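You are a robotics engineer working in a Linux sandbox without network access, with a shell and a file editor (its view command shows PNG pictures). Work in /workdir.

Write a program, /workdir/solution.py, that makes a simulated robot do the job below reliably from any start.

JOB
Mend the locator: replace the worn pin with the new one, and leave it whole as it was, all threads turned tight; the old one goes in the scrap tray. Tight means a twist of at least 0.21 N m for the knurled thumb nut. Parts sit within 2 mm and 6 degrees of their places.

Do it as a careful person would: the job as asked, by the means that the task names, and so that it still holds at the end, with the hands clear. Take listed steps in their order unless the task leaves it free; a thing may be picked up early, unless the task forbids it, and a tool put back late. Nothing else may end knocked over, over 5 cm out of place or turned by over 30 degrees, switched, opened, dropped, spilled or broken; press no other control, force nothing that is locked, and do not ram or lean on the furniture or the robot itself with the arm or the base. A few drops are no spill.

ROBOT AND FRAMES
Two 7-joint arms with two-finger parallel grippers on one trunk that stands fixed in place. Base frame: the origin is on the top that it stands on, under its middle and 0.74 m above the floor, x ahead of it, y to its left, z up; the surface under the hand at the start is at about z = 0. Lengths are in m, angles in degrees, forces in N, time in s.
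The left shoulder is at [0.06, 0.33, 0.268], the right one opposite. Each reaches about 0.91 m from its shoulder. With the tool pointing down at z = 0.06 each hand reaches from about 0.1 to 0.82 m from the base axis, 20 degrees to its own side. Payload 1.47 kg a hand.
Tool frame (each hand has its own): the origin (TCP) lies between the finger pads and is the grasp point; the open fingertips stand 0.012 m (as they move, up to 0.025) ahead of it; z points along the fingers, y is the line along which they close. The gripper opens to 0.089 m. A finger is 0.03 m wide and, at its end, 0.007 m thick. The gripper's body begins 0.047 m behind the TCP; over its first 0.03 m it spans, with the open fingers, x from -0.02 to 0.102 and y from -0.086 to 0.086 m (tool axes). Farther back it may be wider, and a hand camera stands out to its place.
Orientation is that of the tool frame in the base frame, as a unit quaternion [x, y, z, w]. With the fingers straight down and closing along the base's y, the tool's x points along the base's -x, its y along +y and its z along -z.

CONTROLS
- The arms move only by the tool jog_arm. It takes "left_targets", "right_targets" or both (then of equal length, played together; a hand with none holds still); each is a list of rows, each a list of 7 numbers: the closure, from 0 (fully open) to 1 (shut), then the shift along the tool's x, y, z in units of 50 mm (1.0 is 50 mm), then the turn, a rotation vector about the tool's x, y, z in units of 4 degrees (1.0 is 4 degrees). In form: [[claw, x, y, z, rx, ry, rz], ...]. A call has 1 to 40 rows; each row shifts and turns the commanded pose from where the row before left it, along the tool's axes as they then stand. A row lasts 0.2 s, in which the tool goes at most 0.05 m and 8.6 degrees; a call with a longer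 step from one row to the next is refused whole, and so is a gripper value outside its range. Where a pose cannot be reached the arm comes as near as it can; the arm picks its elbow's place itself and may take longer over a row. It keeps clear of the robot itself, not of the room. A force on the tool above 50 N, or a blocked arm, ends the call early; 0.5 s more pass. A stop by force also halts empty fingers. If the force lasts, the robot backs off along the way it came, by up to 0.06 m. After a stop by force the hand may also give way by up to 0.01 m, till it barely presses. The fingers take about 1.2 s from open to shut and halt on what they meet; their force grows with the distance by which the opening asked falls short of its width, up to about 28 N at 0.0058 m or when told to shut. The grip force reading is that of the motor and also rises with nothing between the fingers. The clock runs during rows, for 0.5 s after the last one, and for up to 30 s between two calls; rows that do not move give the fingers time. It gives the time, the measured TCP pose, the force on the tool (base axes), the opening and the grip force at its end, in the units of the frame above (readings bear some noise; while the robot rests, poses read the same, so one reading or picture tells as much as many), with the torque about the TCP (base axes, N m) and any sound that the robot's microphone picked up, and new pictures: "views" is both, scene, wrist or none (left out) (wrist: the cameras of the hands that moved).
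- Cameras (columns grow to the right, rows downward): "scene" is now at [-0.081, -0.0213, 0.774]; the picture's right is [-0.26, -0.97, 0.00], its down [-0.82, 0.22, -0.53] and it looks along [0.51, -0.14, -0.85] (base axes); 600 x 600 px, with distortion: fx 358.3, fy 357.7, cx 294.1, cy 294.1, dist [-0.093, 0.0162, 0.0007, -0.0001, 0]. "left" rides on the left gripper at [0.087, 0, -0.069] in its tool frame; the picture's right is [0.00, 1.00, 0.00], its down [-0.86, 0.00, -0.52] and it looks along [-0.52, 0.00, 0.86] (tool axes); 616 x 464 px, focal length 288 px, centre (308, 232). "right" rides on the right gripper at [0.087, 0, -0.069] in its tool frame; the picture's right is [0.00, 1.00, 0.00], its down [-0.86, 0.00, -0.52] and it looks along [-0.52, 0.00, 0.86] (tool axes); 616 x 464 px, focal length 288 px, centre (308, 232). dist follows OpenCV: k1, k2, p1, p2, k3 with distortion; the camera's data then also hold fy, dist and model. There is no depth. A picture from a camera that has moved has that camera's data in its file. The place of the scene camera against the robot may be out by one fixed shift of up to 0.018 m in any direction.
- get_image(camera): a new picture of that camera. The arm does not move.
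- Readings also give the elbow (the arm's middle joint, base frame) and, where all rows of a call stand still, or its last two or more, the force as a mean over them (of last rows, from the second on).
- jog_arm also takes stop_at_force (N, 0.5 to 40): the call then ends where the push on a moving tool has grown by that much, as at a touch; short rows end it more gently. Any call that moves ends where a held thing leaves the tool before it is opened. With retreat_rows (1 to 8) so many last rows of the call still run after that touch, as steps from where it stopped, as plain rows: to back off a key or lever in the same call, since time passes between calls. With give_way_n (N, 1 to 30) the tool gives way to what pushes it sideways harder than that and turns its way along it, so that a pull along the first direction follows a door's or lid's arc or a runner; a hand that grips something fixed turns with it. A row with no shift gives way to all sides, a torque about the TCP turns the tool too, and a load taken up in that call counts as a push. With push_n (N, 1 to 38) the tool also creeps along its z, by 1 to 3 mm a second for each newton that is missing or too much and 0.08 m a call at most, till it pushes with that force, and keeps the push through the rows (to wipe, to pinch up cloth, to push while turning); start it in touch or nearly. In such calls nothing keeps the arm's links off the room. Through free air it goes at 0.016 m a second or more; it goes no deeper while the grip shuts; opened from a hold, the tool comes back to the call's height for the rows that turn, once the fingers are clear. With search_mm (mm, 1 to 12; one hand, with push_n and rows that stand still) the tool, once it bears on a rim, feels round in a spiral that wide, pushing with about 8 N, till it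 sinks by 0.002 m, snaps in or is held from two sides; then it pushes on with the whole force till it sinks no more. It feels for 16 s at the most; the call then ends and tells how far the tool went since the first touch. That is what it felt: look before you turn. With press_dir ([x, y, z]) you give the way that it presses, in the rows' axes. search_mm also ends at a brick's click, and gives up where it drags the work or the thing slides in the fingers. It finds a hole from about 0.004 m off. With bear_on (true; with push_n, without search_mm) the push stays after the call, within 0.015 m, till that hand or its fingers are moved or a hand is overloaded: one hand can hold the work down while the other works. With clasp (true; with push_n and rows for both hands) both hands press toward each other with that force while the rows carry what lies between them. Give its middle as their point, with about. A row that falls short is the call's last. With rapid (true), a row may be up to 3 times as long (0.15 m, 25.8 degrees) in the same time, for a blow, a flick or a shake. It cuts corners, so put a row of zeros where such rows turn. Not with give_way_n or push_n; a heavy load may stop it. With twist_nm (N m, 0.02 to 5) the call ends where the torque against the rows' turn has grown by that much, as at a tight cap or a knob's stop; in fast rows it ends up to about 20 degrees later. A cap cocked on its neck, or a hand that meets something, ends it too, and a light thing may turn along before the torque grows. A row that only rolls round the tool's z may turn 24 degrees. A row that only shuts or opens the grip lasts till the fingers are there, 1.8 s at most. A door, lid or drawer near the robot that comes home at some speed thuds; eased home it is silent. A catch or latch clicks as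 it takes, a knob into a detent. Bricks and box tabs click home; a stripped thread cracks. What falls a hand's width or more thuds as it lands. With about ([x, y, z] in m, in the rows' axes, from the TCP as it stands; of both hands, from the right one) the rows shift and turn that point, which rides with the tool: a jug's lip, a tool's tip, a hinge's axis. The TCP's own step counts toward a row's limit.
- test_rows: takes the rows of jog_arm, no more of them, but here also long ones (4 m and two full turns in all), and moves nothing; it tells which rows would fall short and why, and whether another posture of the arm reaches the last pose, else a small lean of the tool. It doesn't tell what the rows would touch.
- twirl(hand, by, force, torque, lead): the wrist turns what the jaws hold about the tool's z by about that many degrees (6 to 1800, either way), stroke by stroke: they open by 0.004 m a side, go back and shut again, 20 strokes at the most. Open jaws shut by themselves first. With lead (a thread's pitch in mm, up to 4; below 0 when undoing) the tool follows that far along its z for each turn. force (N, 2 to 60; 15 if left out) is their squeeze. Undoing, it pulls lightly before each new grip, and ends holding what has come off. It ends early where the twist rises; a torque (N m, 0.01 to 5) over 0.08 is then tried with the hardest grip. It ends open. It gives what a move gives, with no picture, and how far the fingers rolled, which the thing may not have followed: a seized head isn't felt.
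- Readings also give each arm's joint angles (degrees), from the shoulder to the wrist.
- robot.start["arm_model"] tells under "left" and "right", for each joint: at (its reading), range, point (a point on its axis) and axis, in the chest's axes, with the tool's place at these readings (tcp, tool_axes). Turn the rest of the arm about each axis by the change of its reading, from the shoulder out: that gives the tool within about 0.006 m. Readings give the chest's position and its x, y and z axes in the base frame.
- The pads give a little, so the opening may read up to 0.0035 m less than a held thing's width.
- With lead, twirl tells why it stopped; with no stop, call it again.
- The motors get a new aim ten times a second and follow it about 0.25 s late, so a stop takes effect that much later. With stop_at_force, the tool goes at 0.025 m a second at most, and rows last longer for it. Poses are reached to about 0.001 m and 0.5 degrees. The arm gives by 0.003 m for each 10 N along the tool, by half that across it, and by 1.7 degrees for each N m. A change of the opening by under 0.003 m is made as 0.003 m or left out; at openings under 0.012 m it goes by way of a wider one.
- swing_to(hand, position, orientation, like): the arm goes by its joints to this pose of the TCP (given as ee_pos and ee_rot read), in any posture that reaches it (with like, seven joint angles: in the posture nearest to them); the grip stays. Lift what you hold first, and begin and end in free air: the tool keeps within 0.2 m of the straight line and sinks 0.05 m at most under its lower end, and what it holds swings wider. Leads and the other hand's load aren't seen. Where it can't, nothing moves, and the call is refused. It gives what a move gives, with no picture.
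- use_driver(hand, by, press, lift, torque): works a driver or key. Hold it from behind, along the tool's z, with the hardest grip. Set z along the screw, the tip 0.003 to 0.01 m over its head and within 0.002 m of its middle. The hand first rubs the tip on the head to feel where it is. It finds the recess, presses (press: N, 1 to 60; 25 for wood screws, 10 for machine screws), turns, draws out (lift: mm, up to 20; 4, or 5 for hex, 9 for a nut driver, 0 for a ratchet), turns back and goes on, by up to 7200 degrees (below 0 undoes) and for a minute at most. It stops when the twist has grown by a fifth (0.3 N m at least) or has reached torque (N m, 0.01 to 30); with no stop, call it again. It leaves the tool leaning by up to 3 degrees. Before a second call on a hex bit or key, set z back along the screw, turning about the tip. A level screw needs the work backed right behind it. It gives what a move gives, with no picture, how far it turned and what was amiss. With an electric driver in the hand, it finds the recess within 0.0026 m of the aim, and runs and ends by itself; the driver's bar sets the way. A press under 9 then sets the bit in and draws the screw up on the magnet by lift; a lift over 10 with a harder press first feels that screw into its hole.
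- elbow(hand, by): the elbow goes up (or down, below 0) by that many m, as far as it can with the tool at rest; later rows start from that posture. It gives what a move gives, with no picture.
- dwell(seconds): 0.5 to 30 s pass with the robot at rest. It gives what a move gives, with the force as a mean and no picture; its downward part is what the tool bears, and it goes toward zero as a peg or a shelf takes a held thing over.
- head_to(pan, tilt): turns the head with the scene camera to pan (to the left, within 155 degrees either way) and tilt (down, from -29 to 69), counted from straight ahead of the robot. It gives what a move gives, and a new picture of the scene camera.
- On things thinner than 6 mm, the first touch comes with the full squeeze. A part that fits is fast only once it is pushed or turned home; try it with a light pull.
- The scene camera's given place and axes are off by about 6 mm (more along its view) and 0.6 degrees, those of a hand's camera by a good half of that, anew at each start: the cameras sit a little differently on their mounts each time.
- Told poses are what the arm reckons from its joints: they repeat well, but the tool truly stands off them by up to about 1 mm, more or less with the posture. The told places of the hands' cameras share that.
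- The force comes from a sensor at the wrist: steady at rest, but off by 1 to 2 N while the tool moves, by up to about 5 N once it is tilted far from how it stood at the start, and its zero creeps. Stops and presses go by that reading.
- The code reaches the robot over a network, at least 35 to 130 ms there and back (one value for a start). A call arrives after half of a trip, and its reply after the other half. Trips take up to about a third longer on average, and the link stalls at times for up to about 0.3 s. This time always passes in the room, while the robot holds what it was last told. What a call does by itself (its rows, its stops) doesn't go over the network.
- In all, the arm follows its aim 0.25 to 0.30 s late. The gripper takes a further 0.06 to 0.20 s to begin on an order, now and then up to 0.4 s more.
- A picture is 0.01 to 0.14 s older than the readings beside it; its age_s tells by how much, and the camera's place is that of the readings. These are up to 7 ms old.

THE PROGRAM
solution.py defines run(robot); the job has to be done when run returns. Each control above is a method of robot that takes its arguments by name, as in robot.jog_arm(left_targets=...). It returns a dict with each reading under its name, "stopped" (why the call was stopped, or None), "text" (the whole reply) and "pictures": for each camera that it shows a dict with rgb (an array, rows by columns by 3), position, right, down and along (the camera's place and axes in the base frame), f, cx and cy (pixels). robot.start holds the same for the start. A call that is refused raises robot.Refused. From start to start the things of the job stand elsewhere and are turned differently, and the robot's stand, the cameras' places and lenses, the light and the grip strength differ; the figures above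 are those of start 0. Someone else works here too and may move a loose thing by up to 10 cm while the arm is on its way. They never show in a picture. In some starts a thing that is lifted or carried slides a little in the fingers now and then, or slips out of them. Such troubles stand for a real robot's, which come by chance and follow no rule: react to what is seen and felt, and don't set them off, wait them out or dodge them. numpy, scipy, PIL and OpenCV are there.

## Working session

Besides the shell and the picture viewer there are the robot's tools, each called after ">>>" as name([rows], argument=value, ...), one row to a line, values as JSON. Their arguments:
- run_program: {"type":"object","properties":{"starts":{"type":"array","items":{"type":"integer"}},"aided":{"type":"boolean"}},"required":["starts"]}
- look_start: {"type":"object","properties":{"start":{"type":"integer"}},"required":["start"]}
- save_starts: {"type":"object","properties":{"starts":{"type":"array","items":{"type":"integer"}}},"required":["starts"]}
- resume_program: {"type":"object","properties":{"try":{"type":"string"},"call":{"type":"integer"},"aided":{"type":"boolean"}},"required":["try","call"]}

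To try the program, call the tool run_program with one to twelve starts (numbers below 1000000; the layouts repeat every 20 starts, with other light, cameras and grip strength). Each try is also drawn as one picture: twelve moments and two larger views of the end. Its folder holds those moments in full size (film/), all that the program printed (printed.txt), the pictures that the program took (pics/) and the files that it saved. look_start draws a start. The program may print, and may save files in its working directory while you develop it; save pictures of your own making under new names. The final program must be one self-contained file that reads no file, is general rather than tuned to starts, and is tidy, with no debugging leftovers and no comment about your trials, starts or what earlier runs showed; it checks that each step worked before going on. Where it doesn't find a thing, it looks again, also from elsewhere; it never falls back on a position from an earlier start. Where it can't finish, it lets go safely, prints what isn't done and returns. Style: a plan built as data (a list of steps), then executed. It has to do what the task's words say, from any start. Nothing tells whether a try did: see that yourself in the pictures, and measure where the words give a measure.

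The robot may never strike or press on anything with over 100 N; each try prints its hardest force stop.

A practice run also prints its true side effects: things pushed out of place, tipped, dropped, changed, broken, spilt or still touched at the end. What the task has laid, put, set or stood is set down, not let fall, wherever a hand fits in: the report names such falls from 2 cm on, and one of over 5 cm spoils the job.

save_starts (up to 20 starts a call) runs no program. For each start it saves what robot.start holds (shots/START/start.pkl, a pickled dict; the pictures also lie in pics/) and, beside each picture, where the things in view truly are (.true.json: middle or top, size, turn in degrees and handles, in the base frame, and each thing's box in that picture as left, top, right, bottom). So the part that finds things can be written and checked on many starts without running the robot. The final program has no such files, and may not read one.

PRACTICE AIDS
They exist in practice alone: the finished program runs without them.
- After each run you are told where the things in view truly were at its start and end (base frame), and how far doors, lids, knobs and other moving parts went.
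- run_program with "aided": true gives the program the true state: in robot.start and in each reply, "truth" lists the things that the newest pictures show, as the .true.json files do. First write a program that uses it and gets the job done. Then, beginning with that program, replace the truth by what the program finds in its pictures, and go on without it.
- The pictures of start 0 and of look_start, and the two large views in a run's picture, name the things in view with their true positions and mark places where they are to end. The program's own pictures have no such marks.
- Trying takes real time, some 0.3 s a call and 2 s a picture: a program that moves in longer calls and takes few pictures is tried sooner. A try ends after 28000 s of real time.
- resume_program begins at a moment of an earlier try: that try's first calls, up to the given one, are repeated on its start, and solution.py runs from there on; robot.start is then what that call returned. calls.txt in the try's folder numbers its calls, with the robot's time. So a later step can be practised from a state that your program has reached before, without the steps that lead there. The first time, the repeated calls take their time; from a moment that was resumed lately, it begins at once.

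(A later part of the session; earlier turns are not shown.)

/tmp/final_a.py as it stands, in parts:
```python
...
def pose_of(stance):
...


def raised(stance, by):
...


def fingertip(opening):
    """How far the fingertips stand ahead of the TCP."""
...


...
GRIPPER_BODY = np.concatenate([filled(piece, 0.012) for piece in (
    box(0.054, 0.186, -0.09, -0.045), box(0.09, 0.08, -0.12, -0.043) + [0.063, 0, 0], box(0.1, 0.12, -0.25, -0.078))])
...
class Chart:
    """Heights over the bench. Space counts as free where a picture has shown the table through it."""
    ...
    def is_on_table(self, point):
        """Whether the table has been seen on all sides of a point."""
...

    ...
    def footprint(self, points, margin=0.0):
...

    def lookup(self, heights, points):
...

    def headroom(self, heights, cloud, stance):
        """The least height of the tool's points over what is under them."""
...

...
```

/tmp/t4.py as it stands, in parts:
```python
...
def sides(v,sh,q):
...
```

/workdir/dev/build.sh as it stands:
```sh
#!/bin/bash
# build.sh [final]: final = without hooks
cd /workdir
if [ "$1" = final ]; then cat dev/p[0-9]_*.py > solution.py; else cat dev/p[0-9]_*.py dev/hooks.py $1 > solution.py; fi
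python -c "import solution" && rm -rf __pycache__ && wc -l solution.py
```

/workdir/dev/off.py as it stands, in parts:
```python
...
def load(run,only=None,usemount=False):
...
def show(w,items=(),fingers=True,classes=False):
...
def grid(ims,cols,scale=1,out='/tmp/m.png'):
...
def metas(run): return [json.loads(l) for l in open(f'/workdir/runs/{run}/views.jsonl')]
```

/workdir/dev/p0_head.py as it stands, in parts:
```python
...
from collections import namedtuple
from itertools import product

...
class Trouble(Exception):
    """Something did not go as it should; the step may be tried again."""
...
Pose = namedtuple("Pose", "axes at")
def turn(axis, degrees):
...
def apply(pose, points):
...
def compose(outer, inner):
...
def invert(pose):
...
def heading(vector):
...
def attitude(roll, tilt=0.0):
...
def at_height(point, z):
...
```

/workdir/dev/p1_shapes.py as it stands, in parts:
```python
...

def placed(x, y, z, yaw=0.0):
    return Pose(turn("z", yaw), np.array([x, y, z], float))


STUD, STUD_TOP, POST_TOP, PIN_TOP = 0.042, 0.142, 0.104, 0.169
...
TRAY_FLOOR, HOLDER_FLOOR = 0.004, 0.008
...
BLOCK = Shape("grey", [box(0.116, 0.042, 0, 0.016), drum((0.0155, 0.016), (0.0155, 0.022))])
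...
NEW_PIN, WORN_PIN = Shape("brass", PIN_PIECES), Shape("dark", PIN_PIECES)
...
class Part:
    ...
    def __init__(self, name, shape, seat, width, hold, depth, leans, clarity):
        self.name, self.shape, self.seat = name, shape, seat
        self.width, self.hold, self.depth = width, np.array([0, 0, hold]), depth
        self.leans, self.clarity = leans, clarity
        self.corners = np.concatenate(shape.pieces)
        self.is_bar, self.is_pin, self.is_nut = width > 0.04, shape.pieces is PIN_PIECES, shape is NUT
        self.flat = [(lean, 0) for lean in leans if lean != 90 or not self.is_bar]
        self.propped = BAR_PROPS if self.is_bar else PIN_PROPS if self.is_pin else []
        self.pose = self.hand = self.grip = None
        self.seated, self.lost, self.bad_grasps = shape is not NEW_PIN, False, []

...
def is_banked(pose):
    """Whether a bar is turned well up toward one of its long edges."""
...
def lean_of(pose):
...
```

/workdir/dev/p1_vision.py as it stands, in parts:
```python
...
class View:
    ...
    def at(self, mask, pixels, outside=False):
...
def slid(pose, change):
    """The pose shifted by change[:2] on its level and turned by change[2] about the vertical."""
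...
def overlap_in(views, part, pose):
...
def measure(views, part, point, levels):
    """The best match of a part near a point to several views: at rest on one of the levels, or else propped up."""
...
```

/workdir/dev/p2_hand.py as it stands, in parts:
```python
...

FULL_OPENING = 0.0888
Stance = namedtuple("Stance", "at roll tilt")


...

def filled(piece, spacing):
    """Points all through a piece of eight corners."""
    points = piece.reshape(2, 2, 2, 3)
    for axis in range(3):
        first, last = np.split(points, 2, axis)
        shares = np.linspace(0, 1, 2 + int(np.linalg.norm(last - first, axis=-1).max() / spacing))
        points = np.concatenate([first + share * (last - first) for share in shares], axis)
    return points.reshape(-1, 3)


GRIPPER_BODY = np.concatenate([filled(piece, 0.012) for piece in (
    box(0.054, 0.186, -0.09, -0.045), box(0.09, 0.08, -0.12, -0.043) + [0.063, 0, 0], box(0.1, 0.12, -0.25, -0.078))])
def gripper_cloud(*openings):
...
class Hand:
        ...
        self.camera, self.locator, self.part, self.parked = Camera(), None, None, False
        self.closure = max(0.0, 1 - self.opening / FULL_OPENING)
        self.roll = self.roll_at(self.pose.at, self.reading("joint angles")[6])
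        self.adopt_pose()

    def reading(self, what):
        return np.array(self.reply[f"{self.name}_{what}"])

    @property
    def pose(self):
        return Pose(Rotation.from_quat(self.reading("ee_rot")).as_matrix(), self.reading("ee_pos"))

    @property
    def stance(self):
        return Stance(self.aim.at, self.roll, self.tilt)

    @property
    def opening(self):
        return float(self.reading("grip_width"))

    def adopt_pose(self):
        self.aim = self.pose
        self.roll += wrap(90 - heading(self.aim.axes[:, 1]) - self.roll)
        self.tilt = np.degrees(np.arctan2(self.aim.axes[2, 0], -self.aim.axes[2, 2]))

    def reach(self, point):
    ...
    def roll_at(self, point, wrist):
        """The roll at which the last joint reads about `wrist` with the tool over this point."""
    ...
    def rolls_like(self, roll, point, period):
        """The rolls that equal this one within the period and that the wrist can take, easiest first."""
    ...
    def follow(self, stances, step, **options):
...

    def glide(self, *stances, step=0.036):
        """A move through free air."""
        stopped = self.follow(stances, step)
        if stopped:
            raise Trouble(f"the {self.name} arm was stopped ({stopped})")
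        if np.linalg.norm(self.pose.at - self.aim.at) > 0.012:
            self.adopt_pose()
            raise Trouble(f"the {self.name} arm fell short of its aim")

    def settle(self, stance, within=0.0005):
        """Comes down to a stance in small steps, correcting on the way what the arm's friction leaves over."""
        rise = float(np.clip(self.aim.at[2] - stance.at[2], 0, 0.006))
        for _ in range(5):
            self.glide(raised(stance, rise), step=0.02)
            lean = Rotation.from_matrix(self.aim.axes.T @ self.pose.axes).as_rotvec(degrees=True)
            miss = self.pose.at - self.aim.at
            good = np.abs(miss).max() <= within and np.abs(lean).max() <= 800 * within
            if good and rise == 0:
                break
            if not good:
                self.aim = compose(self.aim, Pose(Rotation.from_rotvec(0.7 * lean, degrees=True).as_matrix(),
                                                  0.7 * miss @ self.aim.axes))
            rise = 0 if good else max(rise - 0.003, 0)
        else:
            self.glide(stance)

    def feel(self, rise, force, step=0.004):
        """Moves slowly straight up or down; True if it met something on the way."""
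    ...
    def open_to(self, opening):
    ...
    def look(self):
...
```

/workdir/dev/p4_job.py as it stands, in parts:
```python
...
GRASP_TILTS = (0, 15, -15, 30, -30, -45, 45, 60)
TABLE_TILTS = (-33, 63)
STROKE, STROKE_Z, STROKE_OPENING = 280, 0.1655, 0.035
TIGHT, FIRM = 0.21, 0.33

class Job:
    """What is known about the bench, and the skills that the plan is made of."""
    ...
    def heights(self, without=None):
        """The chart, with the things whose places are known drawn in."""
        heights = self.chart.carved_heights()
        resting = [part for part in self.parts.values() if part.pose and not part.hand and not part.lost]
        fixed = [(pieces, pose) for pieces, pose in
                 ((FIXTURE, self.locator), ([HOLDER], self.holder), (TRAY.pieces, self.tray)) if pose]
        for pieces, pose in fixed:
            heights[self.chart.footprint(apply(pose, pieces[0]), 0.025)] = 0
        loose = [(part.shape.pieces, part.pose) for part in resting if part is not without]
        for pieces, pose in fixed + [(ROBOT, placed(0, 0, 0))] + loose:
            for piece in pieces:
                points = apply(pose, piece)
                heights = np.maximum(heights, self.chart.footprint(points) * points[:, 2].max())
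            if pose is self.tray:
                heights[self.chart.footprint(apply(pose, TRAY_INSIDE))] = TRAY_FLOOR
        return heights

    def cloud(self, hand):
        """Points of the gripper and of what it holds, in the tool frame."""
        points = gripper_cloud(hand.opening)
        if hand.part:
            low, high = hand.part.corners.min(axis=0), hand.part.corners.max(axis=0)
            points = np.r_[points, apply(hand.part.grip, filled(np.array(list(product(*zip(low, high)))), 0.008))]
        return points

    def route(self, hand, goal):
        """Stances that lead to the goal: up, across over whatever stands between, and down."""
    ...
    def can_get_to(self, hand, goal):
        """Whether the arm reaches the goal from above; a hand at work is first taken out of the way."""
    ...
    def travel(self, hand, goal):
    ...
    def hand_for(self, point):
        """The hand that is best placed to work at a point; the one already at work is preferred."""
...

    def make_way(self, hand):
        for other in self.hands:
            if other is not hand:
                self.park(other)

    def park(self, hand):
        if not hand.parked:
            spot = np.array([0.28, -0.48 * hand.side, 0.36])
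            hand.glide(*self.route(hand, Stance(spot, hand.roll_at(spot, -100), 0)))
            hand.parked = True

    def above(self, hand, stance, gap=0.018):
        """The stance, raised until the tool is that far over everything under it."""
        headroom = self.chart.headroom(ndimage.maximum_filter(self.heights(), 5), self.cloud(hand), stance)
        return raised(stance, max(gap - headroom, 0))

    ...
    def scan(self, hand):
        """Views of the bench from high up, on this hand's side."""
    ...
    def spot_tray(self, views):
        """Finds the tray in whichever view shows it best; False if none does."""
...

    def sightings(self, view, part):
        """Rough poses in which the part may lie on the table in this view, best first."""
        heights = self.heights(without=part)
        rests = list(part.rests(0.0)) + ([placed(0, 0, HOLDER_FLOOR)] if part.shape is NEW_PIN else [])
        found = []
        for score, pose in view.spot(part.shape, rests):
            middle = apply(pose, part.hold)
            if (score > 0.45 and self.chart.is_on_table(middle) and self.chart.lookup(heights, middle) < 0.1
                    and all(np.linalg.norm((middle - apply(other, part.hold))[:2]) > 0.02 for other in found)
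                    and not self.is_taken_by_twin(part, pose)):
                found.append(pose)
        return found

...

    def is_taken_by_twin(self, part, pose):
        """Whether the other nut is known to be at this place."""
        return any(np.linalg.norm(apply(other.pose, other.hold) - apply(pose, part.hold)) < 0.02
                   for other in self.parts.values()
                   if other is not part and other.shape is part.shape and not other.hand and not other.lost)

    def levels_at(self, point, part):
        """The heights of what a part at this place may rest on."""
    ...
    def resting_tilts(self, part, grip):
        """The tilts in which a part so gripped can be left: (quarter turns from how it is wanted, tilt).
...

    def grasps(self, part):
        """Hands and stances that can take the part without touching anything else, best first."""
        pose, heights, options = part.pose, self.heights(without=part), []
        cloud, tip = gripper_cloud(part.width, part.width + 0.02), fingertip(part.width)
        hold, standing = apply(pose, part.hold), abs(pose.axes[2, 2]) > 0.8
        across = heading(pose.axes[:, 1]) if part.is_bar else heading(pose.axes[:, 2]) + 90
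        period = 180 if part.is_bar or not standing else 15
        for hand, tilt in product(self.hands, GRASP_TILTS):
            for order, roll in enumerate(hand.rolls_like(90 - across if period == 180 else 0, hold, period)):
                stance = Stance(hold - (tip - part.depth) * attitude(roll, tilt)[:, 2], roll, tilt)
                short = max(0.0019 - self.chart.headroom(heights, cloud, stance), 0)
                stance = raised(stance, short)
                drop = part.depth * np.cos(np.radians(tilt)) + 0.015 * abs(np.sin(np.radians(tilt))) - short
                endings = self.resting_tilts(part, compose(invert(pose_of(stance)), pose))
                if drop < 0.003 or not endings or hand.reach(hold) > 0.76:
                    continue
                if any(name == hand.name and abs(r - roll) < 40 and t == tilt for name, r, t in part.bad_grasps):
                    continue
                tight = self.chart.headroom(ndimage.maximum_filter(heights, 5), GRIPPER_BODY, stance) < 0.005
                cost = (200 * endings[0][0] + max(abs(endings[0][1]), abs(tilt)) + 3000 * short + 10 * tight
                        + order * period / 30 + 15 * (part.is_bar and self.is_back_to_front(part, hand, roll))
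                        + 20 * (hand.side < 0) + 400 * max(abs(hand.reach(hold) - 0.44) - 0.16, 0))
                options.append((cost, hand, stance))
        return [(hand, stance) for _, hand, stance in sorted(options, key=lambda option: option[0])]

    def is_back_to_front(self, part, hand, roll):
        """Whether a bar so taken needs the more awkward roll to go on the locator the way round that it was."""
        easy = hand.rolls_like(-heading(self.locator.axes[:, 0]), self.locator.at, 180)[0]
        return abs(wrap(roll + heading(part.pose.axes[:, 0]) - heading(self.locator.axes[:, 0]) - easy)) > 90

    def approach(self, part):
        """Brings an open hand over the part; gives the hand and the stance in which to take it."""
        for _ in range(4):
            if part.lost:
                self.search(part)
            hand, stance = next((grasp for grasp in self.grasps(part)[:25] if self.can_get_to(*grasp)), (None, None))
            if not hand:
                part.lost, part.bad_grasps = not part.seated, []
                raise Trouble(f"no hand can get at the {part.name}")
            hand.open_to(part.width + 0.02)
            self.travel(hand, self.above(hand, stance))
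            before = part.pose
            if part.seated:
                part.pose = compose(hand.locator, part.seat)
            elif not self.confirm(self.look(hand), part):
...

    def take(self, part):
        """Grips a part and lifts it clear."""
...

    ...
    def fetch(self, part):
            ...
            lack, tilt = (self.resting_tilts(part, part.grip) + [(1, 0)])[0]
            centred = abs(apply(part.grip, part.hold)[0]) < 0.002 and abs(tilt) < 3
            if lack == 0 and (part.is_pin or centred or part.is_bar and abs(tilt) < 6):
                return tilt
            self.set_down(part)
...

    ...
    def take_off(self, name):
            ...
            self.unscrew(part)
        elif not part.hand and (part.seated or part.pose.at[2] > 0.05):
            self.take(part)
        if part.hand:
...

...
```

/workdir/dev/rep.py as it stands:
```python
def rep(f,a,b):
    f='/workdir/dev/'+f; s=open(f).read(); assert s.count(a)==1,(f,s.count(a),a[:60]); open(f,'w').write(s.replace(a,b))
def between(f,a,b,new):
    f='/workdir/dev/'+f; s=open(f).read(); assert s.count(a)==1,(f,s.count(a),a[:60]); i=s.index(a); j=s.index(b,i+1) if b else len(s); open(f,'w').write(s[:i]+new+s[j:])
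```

```bash
cd /workdir; cat > /tmp/e.py <<'E'
exec(open('/workdir/dev/rep.py').read())
rep('p2_hand.py','''FULL_OPENING = 0.0888
''','''FULL_OPENING = 0.0888
EASY_POSTURE = [15, -50, -28, 128, -22, 97, -72]
''')
rep('p2_hand.py','''    def adopt_pose(self):''','''    @property
    def is_wound_up(self):
        return np.abs(self.reading("joint angles")[:3]).max() > 130

    def adopt_pose(self):''')
rep('p2_hand.py','''    def glide(self, *stances, step=0.036):''','''    def glide(self, *stances, step=0.036, within=0.012):''')
rep('p2_hand.py','''self.aim.at) > 0.012:''','''self.aim.at) > within:''')
rep('p2_hand.py','''    def settle(self''','''    def unwind(self):
        """Goes back to an easy posture of the arm, ending with the tool where it is."""
        self.reply = self.robot.swing_to(hand=self.name, position=self.aim.at.tolist(), like=EASY_POSTURE,
                                         orientation=Rotation.from_matrix(self.aim.axes).as_quat().tolist())
        self.adopt_pose()

    def settle(self''')
between('p4_job.py','    def make_way(self','    def above(self','''    def make_way(self, hand):
        for other in self.hands:
            if other is not hand or hand.is_wound_up and not hand.part:
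                self.park(other)

    def park(self, hand):
        if not hand.parked:
            spot = np.array([0.28, -0.48 * hand.side, 0.36])
            hand.glide(*self.route(hand, Stance(spot, hand.roll_at(spot, -100), 0)), within=0.05)
            hand.parked = True
            if hand.is_wound_up:
                hand.unwind()

''')
between('p4_job.py','    def sightings(self','    def is_taken_by_twin','''    def sightings(self, views, part):
        """Places at which the part may lie in these views, best first."""
        heights, found = self.heights(without=part), []
        rests = list(part.rests(0.0, part.flat)) + ([placed(0, 0, HOLDER_FLOOR)] if part.shape is NEW_PIN else [])
        for score, pose in sorted((m for view in views for m in view.spot(part.shape, rests)), key=lambda m: -m.score):
            middle = apply(pose, part.corners).mean(axis=0)
            if (score > 0.35 and all(np.linalg.norm(middle - other) > 0.025 for _, other in found)
                    and self.chart.lookup(heights, middle) < 0.1 and self.chart.is_on_table(middle)
                    and not self.is_taken_by_twin(part, pose)):
                found.append((score + overlap_in(views, part, pose), middle))
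        return [middle for _, middle in sorted(found, key=lambda pair: -pair[0])]

    def views_round(self, point, height, wrists):
        """Views of a place from several sides. The hand stays short of the back wall."""
        hand, views = self.hand_for(point), []
        over = np.array([min(point[0], FARTHEST_VIEW), point[1], point[2] + height])
        for wrist in sorted(wrists, key=lambda wrist: abs(hand.roll_at(over, wrist) - hand.roll)):
            stance = self.above(hand, Stance(over, hand.roll_at(over, wrist), 0))
            if self.can_get_to(hand, stance):
                self.travel(hand, stance)
                views.append(self.look(hand))
        return views

    def likely_places(self, part):
        """Where to look for a part: round the place where it was last, then all over the bench."""
        last, top = apply(part.pose, part.hold), at_height(self.locator.at, POST_TOP)
        if np.linalg.norm((last - top)[:2]) < 0.1 and last[2] > POST_TOP:
            yield top
        yield from self.sightings(self.views_round(at_height(last, 0), 0.27, (-110, 30)), part)[:2]
        yield from (at_height(last, 0), top)
        for hand in self.hands:
            yield from self.sightings(list(self.scan(hand)), part)[:3]
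        yield self.tray.at

    def search(self, part):
        """Looks for a part until it is found and measured."""
        part.lost, part.seated, part.bad_grasps, tried = True, False, [], []
        for point in self.likely_places(part):
            if all(np.linalg.norm(point - other) > 0.04 for other in tried):
                tried.append(point)
                if self.examine(part, point):
                    return
        raise Trouble(f"the {part.name} was not found")

    def examine(self, part, point):
        """Looks closely at a place; True if the part is near it, in whichever pose."""
        views = self.views_round(point, 0.12, (-125, -10, 105))
        if np.linalg.norm(point - self.tray.at) < 0.15:
            self.spot_tray(views)
        share, pose = measure(views, part, point, self.levels_at(point, part))
        if len(views) < 2 or share < part.clarity or self.is_taken_by_twin(part, pose):
            return False
        end_for_end = part.is_bar and pose.axes[:, 0] @ part.pose.axes[:, 0] < 0 and abs(pose.axes[2, 2]) > 0.99
        part.pose, part.lost = slid(pose, [0, 0, 180 * end_for_end]), False
        ends = apply(compose(invert(compose(self.locator, part.seat)), pose), [[0, 0, 0], [0, 0, 0.02]])
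        part.seated = not part.is_nut and np.abs(ends - [[0, 0, 0], [0, 0, 0.02]]).max() < 0.002
        if part.shape is NEW_PIN and lean_of(pose) < 10 and abs(pose.at[2] - HOLDER_FLOOR) < 0.002:
            self.holder = placed(*pose.at[:2], 0)
        return True

''')
rep('p4_job.py','''TABLE_TILTS = (-33, 63)
''','''TABLE_TILTS = (-33, 63)
FARTHEST_VIEW = 0.5
''')
rep('p4_job.py','''        period = 180 if part.is_bar or not standing else 15
        for hand, tilt in product(self.hands, GRASP_TILTS):''','''        period = 180 if part.is_bar or not standing else 15
        for hand, tilt in product(self.hands, () if part.is_bar and is_banked(pose) else GRASP_TILTS):''')
rep('p4_job.py','''            if not hand:
                part.lost, part.bad_grasps = not part.seated, []
                raise Trouble(f"no hand can get at the {part.name}")
''','''            if not hand:
                part.bad_grasps = []
                self.shove(part)
                continue
''')
rep('p4_job.py','''    def take(self, part):''','''    def shoves(self, part):
        """Hands and strokes with which shut fingers push a part to open table or off its edge, best first."""
        others, cloud, body = self.heights(without=part), gripper_cloud(0), apply(part.pose, part.body)
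        heights, middle, low = self.heights(), body.mean(axis=0), body[:, 2].min()
        room = np.minimum(ndimage.distance_transform_edt(others < low + 0.005) * Chart.CELL, 0.12)
        ways, banked = [turn("z", bearing)[:, 0] for bearing in range(0, 360, 15)], part.is_bar and is_banked(part.pose)
        pushes = [(self.chart.lookup(room, body + length * way).min(), way, length)
                  for way in ways for length in (0.03, 0.06) if not banked or abs(way @ part.pose.axes[:, 0]) < 0.2]
        for gain, way, length in sorted(pushes, key=lambda p: banked * p[1] @ part.pose.axes[:, 2] - p[0] - p[2] / 9):
            behind = middle + way * (((body - middle) @ way).min() - 0.02)
            for tilt, hand in product((0, -30, 30, 50), sorted(self.hands, key=lambda hand: hand.reach(middle))):
                for roll in hand.rolls_like(90 - heading(way), behind, 90):
                    tool = cloud @ attitude(roll, tilt).T
                    tip = tool[tool[:, 2] < tool[:, 2].min() + 0.001].mean(axis=0)
                    start = Stance(at_height(behind, max(1.3 * middle[2] - 0.008, low + 0.004)) - tip, roll, tilt)
                    stroke = [start._replace(at=start.at + way * by) for by in np.linspace(0, length + 0.015, 5)]
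                    if (gain > 0.005 and self.chart.headroom(heights, cloud, start) > 0.002
                            and min(self.chart.headroom(others, cloud, stance) for stance in stroke) > 0.002):
                        yield hand, start, stroke[-1]

    def shove(self, part):
        """Pushes a part that cannot be taken where and as it lies. It has to be looked for afterwards."""
        lying = part.pose.at[2] < 0.06 and not (part.is_pin and lean_of(part.pose) < 10)
        strokes = islice(self.shoves(part), 25 * lying)
        hand, start, end = next((stroke for stroke in strokes if self.can_get_to(*stroke[:2])), (None,) * 3)
        if hand:
            hand.open_to(0)
            self.travel(hand, self.above(hand, start))
            if not hand.feel(start.at[2] - hand.aim.at[2], 5, 0.005):
                hand.follow([end], 0.005, stop_at_force=12)
            hand.glide(self.above(hand, hand.stance), step=0.015)
        part.lost = not part.seated
        if not hand:
            raise Trouble(f"no hand can get at the {part.name}")

    def take(self, part):''')
rep('p0_head.py','from itertools import product','from itertools import islice, product')
rep('p4_job.py','''            low, high = hand.part.corners.min(axis=0), hand.part.corners.max(axis=0)
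            points = np.r_[points, apply(hand.part.grip, filled(np.array(list(product(*zip(low, high)))), 0.008))]
''','''            points = np.r_[points, apply(hand.part.grip, hand.part.body)]
''')
rep('p1_shapes.py','''        self.corners = np.concatenate(shape.pieces)
''','''        self.corners = np.concatenate(shape.pieces)
        self.body = filled(np.array(list(product(*zip(self.corners.min(axis=0), self.corners.max(axis=0))))), 0.008)
''')
s=open('/workdir/dev/p2_hand.py').read(); i=s.index('def filled('); j=s.index('GRIPPER_BODY ='); f=s[i:j]
open('/workdir/dev/p2_hand.py','w').write(s[:i]+s[j:])
rep('p1_shapes.py','def placed(',f+'def placed(')
rep('p4_job.py','''        elif not part.hand and (part.seated or part.pose.at[2] > 0.05):
''','''        elif not part.hand and self.chart.lookup(self.heights(without=part), apply(part.pose, part.body)).any():
''')
E
python /tmp/e.py; dev/build.sh; cat > /tmp/a.py <<'E'
exec(open('/workdir/dev/off.py').read())
import pickle,zlib,base64
def job_at(run,k):
    st=pickle.loads(zlib.decompress(base64.b64decode(open(f'/workdir/runs/{run}/state{k:02d}.b64').read())))
    class R: start={**st['hands'][0][0],'arm_model':{n:{'point':[[.06,y,0]]} for n,y in (('right',-.33),('left',.33))}}
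    j=Job(R); U=lambda p:p and Pose(*p); j.chart.unseen=st['unseen']; j.locator,j.tray,j.holder=map(U,st['poses'])
    for n,(p,se,lo) in st['parts'].items(): q=j.parts[n]; q.pose=U(p); q.seated=se; q.lost=lo
    return j
if __name__=='__main__':
  j=job_at('024_start140',8); p=j.parts['rest block']; print(p.pose.at,heading(p.pose.axes[:,0]),len(j.grasps(p)))
  t=time.time()
  for h,a,b in islice(j.shoves(p),5): print(h.name,a.at*1000,a.roll,a.tilt,(b.at-a.at)*1000)
  p.pose=Pose(turn('z',30)@turn('x',132),np.array([.3,-.2,.027]))
  for h,a,b in islice(j.shoves(p),3): print(h.name,a.at*1000,a.roll,a.tilt,(b.at-a.at)*1000,p.pose.axes[:,2])
  print(time.time()-t)
E
cp /tmp/a.py dev/jobat.py; python /tmp/a.py; python -c "
import cv2;a=cv2.imread('/workdir/runs/024_start140/chart07.png');cv2.imwrite('/tmp/m.png',cv2.resize(a,None,fx=3,fy=3,interpolation=0))"
```

```text
1611 solution.py
[ 0.46 -0.06 -0.  ] 146.89847073916508 0
right [ 282.97 -170.51   42.13] 240.0 0 [ 22.5  -38.97   0.  ] [ 0.37 -0.64 -0.67]
left [ 282.97 -170.51   42.13] -120.0 0 [ 22.5  -38.97   0.  ] [ 0.37 -0.64 -0.67]
0.16470885276794434
```

View /tmp/m.png

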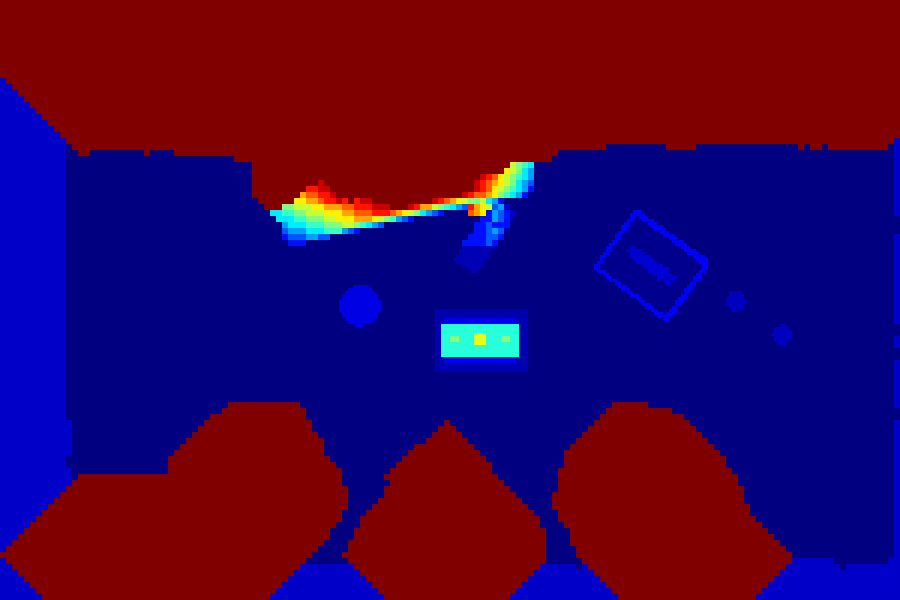

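```bash
cd /workdir; cat > /tmp/a.py <<'E'
exec(open('/workdir/dev/off.py').read())
V=load('024_start140',[54,55,56,1,2,3],True)
grid([show(V[n]) for n in (54,55,56,2,3,1)],3,0.6)
E
python /tmp/a.py
```

```text
(no output)
```

View /tmp/m.png

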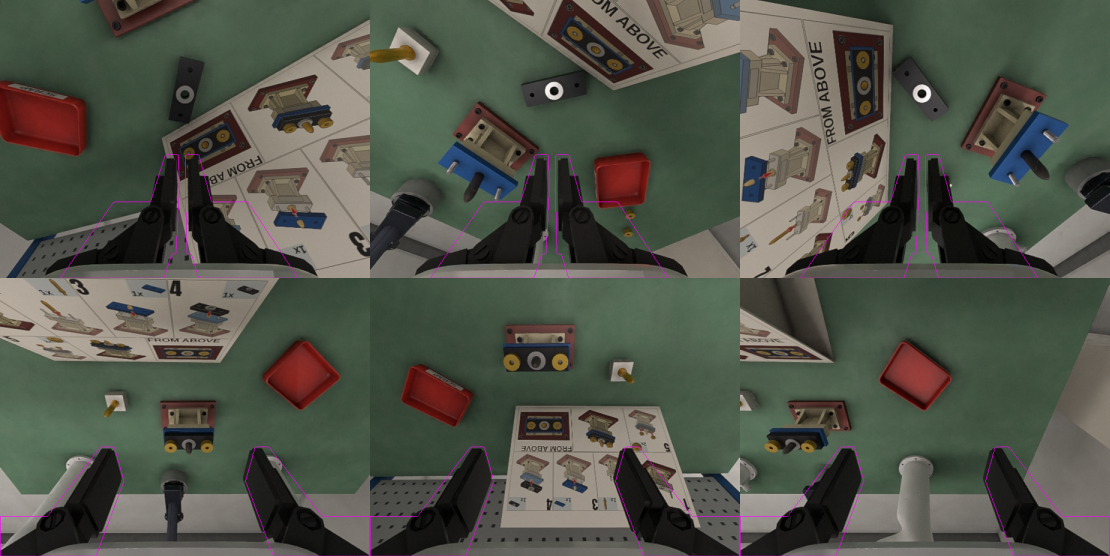

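```bash
cd /workdir; cat > /tmp/e.py <<'E'
exec(open('/workdir/dev/rep.py').read())
between('p4_job.py','    def grasps(self','    def is_back_to_front','''    def grasps(self, part):
        """Hands and stances that can take the part without touching anything else, best first."""
        pose, heights, options = part.pose, self.heights(without=part), []
        cloud, tip = gripper_cloud(part.width, part.width + 0.02), fingertip(part.width)
        widened = ndimage.maximum_filter(heights, 5)
        across = heading(pose.axes[:, 1]) if part.is_bar else heading(pose.axes[:, 2]) + 90
        period = 180 if part.is_bar or abs(pose.axes[2, 2]) < 0.8 else 15
        shifts = (0,) if not part.is_bar or part.seated else () if is_banked(pose) else (0, 0.028, -0.028)
        for hand, tilt, shift in product(self.hands, GRASP_TILTS, shifts):
            hold = apply(pose, part.hold + [shift, 0, 0])
            for order, roll in enumerate(hand.rolls_like(90 - across if period == 180 else 0, hold, period)):
                stance = Stance(hold - (tip - part.depth) * attitude(roll, tilt)[:, 2], roll, tilt)
                short = max(0.0019 - self.chart.headroom(heights, cloud, stance), 0)
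                stance = raised(stance, short)
                drop = part.depth * np.cos(np.radians(tilt)) + 0.015 * abs(np.sin(np.radians(tilt))) - short
                endings = self.resting_tilts(part, compose(invert(pose_of(stance)), pose))
                if drop < 0.003 or not endings or hand.reach(hold) > 0.76:
                    continue
                if any(name == hand.name and abs(r - roll) < 40 and t == tilt for name, r, t in part.bad_grasps):
                    continue
                tight = self.chart.headroom(widened, GRIPPER_BODY, stance) < 0.005
                cost = (200 * endings[0][0] + max(abs(endings[0][1]), abs(tilt)) + 3000 * (short + abs(shift))
                        + order * period / 30 + 15 * (part.is_bar and self.is_back_to_front(part, hand, roll))
                        + 10 * tight + 20 * (hand.side < 0) + 400 * max(abs(hand.reach(hold) - 0.44) - 0.16, 0))
                options.append((cost, hand, stance))
        return [(hand, stance) for _, hand, stance in sorted(options, key=lambda option: option[0])]

''')
rep('p4_job.py','''            centred = abs(apply(part.grip, part.hold)[0]) < 0.002 and abs(tilt) < 3
            if lack == 0 and (part.is_pin or centred or part.is_bar and abs(tilt) < 6):
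''','''            aside, slant = (0.012, 6) if part.is_bar else (0.002, 3)
            if lack == 0 and (part.is_pin or abs(apply(part.grip, part.hold)[0]) < aside and abs(tilt) < slant):
''')
E
python /tmp/e.py; dev/build.sh; python - <<'E'
__name__='x'
exec(open('/workdir/dev/jobat.py').read())
j=job_at('024_start140',8); p=j.parts['rest block']
for h,s in j.grasps(p)[:5]: print(h.name,s.at*1000,s.roll,s.tilt)
E
```

```text
1613 solution.py
```

```bash
cd /workdir; python - <<'E'
__name__='x'
exec(open('/workdir/dev/jobat.py').read())
j=job_at('024_start140',8); p=j.parts['rest block']; H=j.heights(without=p)
i=((p.pose.at[:2]-Chart.CORNER)/.005).astype(int)
fp=j.chart.footprint(apply(p.pose,BLOCK.pieces[0]))
for r in range(i[0]+18,i[0]-14,-2): print('%4d'%((Chart.CORNER[0]+r*.005)*1000),' '.join(('*' if fp[r,c] else ' ')+'%2d'%(H[r,c]*100) for c in range(i[1]+16,i[1]-16,-2)))
j0=job_at('024_start140',1); H=j0.heights()
print()
for r in range(i[0]+18,i[0]-14,-2): print('%4d'%((Chart.CORNER[0]+r*.005)*1000),' '.join(('*' if fp[r,c] else ' ')+'%2d'%(H[r,c]*100) for c in range(i[1]+16,i[1]-16,-2)))
for n in (1,2,3,54,55): print([ (np.round(t['centre'],3),t['yaw']) for t in metas('024_start140')[n-1]['truth'] if 'leaflet' in t['name']])
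E
```

```text
 545  28  28  28  28  28  28  28  26  24  22  20  18  16  13  10   8
 535  28  28  28  28  28  28  28  26  24  22  18  16  13  12  10   8
 525  28  28  28  28  28  26  24  22  22  20  18  13  12  10   8   4
 515  26  24  22  20  18  16  13  13  16  10   8   4   0   0   0   0
 505  16  13  12  10   8   6  24  20  18 *16 * 6 * 8   2   0   0   0
 495   6   4   0   0   0   0  22  20  18 * 4 * 8 * 6 * 4   2   0   0
 485   0   0   0   0   0   0   0   0 * 4 * 4 * 8 * 6 * 4   0   0   0
 475   0   0   0   0   0   0   0 * 4 * 4 * 6 * 4 * 4 * 4   0   0   0
 464   0   0   0   0   0   0   0 * 4 * 4 * 6 * 8 * 6   0   0   0   0
 454   0   0   0   0   0   0 * 4 * 4 * 4 * 6 * 6   4   0   0   0   0
 444   0   0   0   0   0 * 4 * 4 * 4 * 4 * 6 * 4   0   0   0   0   0
 434   0   0   0   0   0 * 0 * 0 * 0 * 0 * 0   0   0   0   0   0   0
 425   0   0   0   0 * 0 * 0 * 0 * 0 * 0   0   0   0   0   0   0   0
 415   0   0   0 * 0 * 0 * 0 * 0 * 0 * 0   0   0   0   0   0   0   0
 405   0   0   0   0   0 * 0 * 0 * 0   0   0   0   0   0   0   0   0
 395   0   0   0   0   0   0 * 0   0   0   0   0   0   0   0   0   0

 545  28  28  28  28  28  28  28  28  28  28  28  28  26  26  24  22
 535  28  28  28  28  28  28  28  28  28  28  28  26  24  24  22  20
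 525  28  28  28  28  28  28  28  28  28  28  26  24  24  22  20  18
 515  28  28  28  28  28  28  28  28  28  26  24  22  22  20  18  18
 505  28  28  28  28  28  28  28  28  26 *24 *22 *22  20  18  16  16
 495  24  24  24  24  24  24  24  24  24 *22 *22 *20 *18  16  16  13
 485  20  20  20  20  22  22  22  22 *22 *20 *20 *18 *16  16  13  12
 475  18  18  18  18  18  18  18 *18 *16 *16 *16 *16 *13  13  12  10
 464  13  13  13  13  12  12  12 *12 *12 *12 *12 *13  13  12  10   8
 454   8   8   8   8   8   8 * 8 *10 *10 *10 *10  10  10  10   8   8
 444   4   4   4   4   6 * 6 * 6 * 6 * 6 * 6 * 6   6   6   6   6   6
 434   0   0   0   0   0 * 0 * 0 * 0 * 0 * 0   0   0   0   0   0   0
 425   0   0   0   0 * 0 * 0 * 0 * 0 * 0   0   0   0   0   0   0   0
 415   0   0   0 * 0 * 0 * 0 * 0 * 0 * 0   0   0   0   0   0   0   0
 405   0   0   0   0   0 * 0 * 0 * 0   0   0   0   0   0   0   0   0
 395   0   0   0   0   0   0 * 0   0   0   0   0   0   0   0   0   0
[]
[(array([0.54, 0.08, 0.13]), -91.0)]
[(array([0.54, 0.08, 0.13]), -91.0)]
[(array([0.58, 0.08, 0.13]), -78.0)]
[(array([0.58, 0.08, 0.13]), -78.0)]
```

```bash
cd /workdir; cat > /tmp/e.py <<'E'
exec(open('/workdir/dev/rep.py').read())
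rep('p4_job.py','''        loose = [(part.shape.pieces''','''        for part in resting:
            heights[self.chart.footprint(apply(part.pose, part.corners), 0.015)] = 0
        loose = [(part.shape.pieces''')
E
python /tmp/e.py; python - <<'E'
__name__='x'
exec(open('/workdir/dev/jobat.py').read())
j=job_at('024_start140',8); p=j.parts['rest block']
for h,s in j.grasps(p)[:5]: print(h.name,s.at*1000,s.roll,s.tilt)
E
python dev/tm.py pos 141; python dev/tm.py pos 136;  python dev/tm.py pos 135rest; dev/build.sh dev/drops.py
```

```text
141 worn pin 51 old 0.35 new 0.48 5s err[-0.6 -0.7 -0.2] lean 93/93 bank-0
141 keeper plate 63 old 0.85 new 0.85 0s err[-0.4  0.5  0. ] lean 0/0 bank0
141 rest block 76 old 0.30 new 0.84 5s err[ 0.1  0.7 -1.5] lean 19/19 bank-6
136 rest block 28 old 0.84 new 0.84 22s err[-0.2 -0.1  0. ] lean 0/0 bank-0
136 rest block 49 old 0.72 new 0.72 4s err[-0.1  0.2  0. ] lean 0/0 bank-0
136 rest block 97 old 0.81 new 0.82 4s err[-0.1  0.1  0. ] lean 180/180 bank-0
135 rest block 32 old 0.43 new 0.42 23s err[ -2.8   1.7 -26. ] lean 0/9 bank-0
135 rest block 36 old 0.68 new 0.68 22s err[-0.7  0.7  0. ] lean 0/0 bank-0
1634 solution.py
```

```bash
cd /workdir; python - <<'E'
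__name__='x'
exec(open('/workdir/dev/jobat.py').read())
j=job_at('024_start140',8); p=j.parts['rest block']
for h,a,b in islice(j.shoves(p),6): print(h.name,a.at*1000,a.roll,a.tilt,(b.at-a.at)*1000)
E
```

```text
(no output)
```

```bash
cd /workdir; python - <<'E'
__name__='x'
exec(open('/workdir/dev/jobat.py').read())
self=job_at('024_start140',8); part=self.parts['rest block']
others, cloud, body = self.heights(without=part), gripper_cloud(0), apply(part.pose, part.body)
heights, middle, low = self.heights(), body.mean(axis=0), body[:, 2].min()
print(part.lost,low)
room = np.minimum(ndimage.distance_transform_edt(others < low + 0.005) * Chart.CELL, 0.12)
for b in range(0,360,15):
    way=turn('z',b)[:,0]; behind = middle + way * (((body - middle) @ way).min() - 0.02); best=(-1,)
    for tilt,roll in product((0,-30,30,50),range(0,360,15)):
        tool = cloud @ attitude(roll, tilt).T
        tip = tool[tool[:, 2] < tool[:, 2].min() + 0.001].mean(axis=0)
        start = Stance(at_height(behind, max(1.3 * middle[2] - 0.008, low + 0.004)) - tip, roll, tilt)
        stroke = [start._replace(at=start.at + way * by) for by in np.linspace(0, .075, 5)]
        best=max(best,(round(min(self.chart.headroom(heights, cloud, start),min(self.chart.headroom(others, cloud, stance) for stance in stroke)),3),roll,tilt))
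    print(b,[round(float(self.chart.lookup(room, body + l * way).min()),3) for l in (.03,.06)],best)
E
```

```text
False -0.0034125122557778897
0 [0.0, 0.0] (np.float64(-0.096), 285, -30)
15 [0.0, 0.0] (np.float64(-0.087), 105, 50)
30 [0.0, 0.0] (np.float64(-0.059), 315, -30)
45 [0.0, 0.0] (np.float64(-0.079), 150, 50)
60 [0.0, 0.0] (np.float64(-0.056), 315, -30)
75 [0.0, 0.0] (np.float64(-0.016), 315, -30)
90 [0.0, 0.0] (np.float64(0.003), 315, -30)
105 [0.0, 0.0] (np.float64(0.003), 135, 50)
120 [0.005, 0.011] (np.float64(0.003), 315, -30)
135 [0.014, 0.02] (np.float64(-0.094), 165, 50)
150 [0.018, 0.01] (np.float64(-0.138), 180, 50)
165 [0.025, 0.005] (np.float64(-0.198), 180, 50)
180 [0.034, 0.005] (np.float64(-0.238), 180, 50)
195 [0.035, 0.005] (np.float64(-0.272), 345, 30)
210 [0.03, 0.01] (np.float64(-0.248), 45, 30)
225 [0.03, 0.02] (np.float64(-0.202), 180, 50)
240 [0.02, 0.035] (np.float64(-0.099), 180, 50)
255 [0.015, 0.021] (np.float64(-0.053), 0, -30)
270 [0.005, 0.007] (np.float64(-0.044), 330, -30)
285 [0.0, 0.0] (np.float64(-0.053), 315, -30)
300 [0.0, 0.0] (np.float64(-0.079), 210, 50)
315 [0.0, 0.0] (np.float64(-0.089), 225, 50)
330 [0.0, 0.0] (np.float64(-0.098), 0, 0)
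345 [0.0, 0.0] (np.float64(-0.098), 0, 0)
```

```bash
cd /workdir; sed -i 's/hand.rolls_like(90 - heading(way), behind, 90)/hand.rolls_like(90 - heading(way), behind, 30)/' dev/p4_job.py; dev/build.sh dev/drops.py
```

```text
1634 solution.py
```

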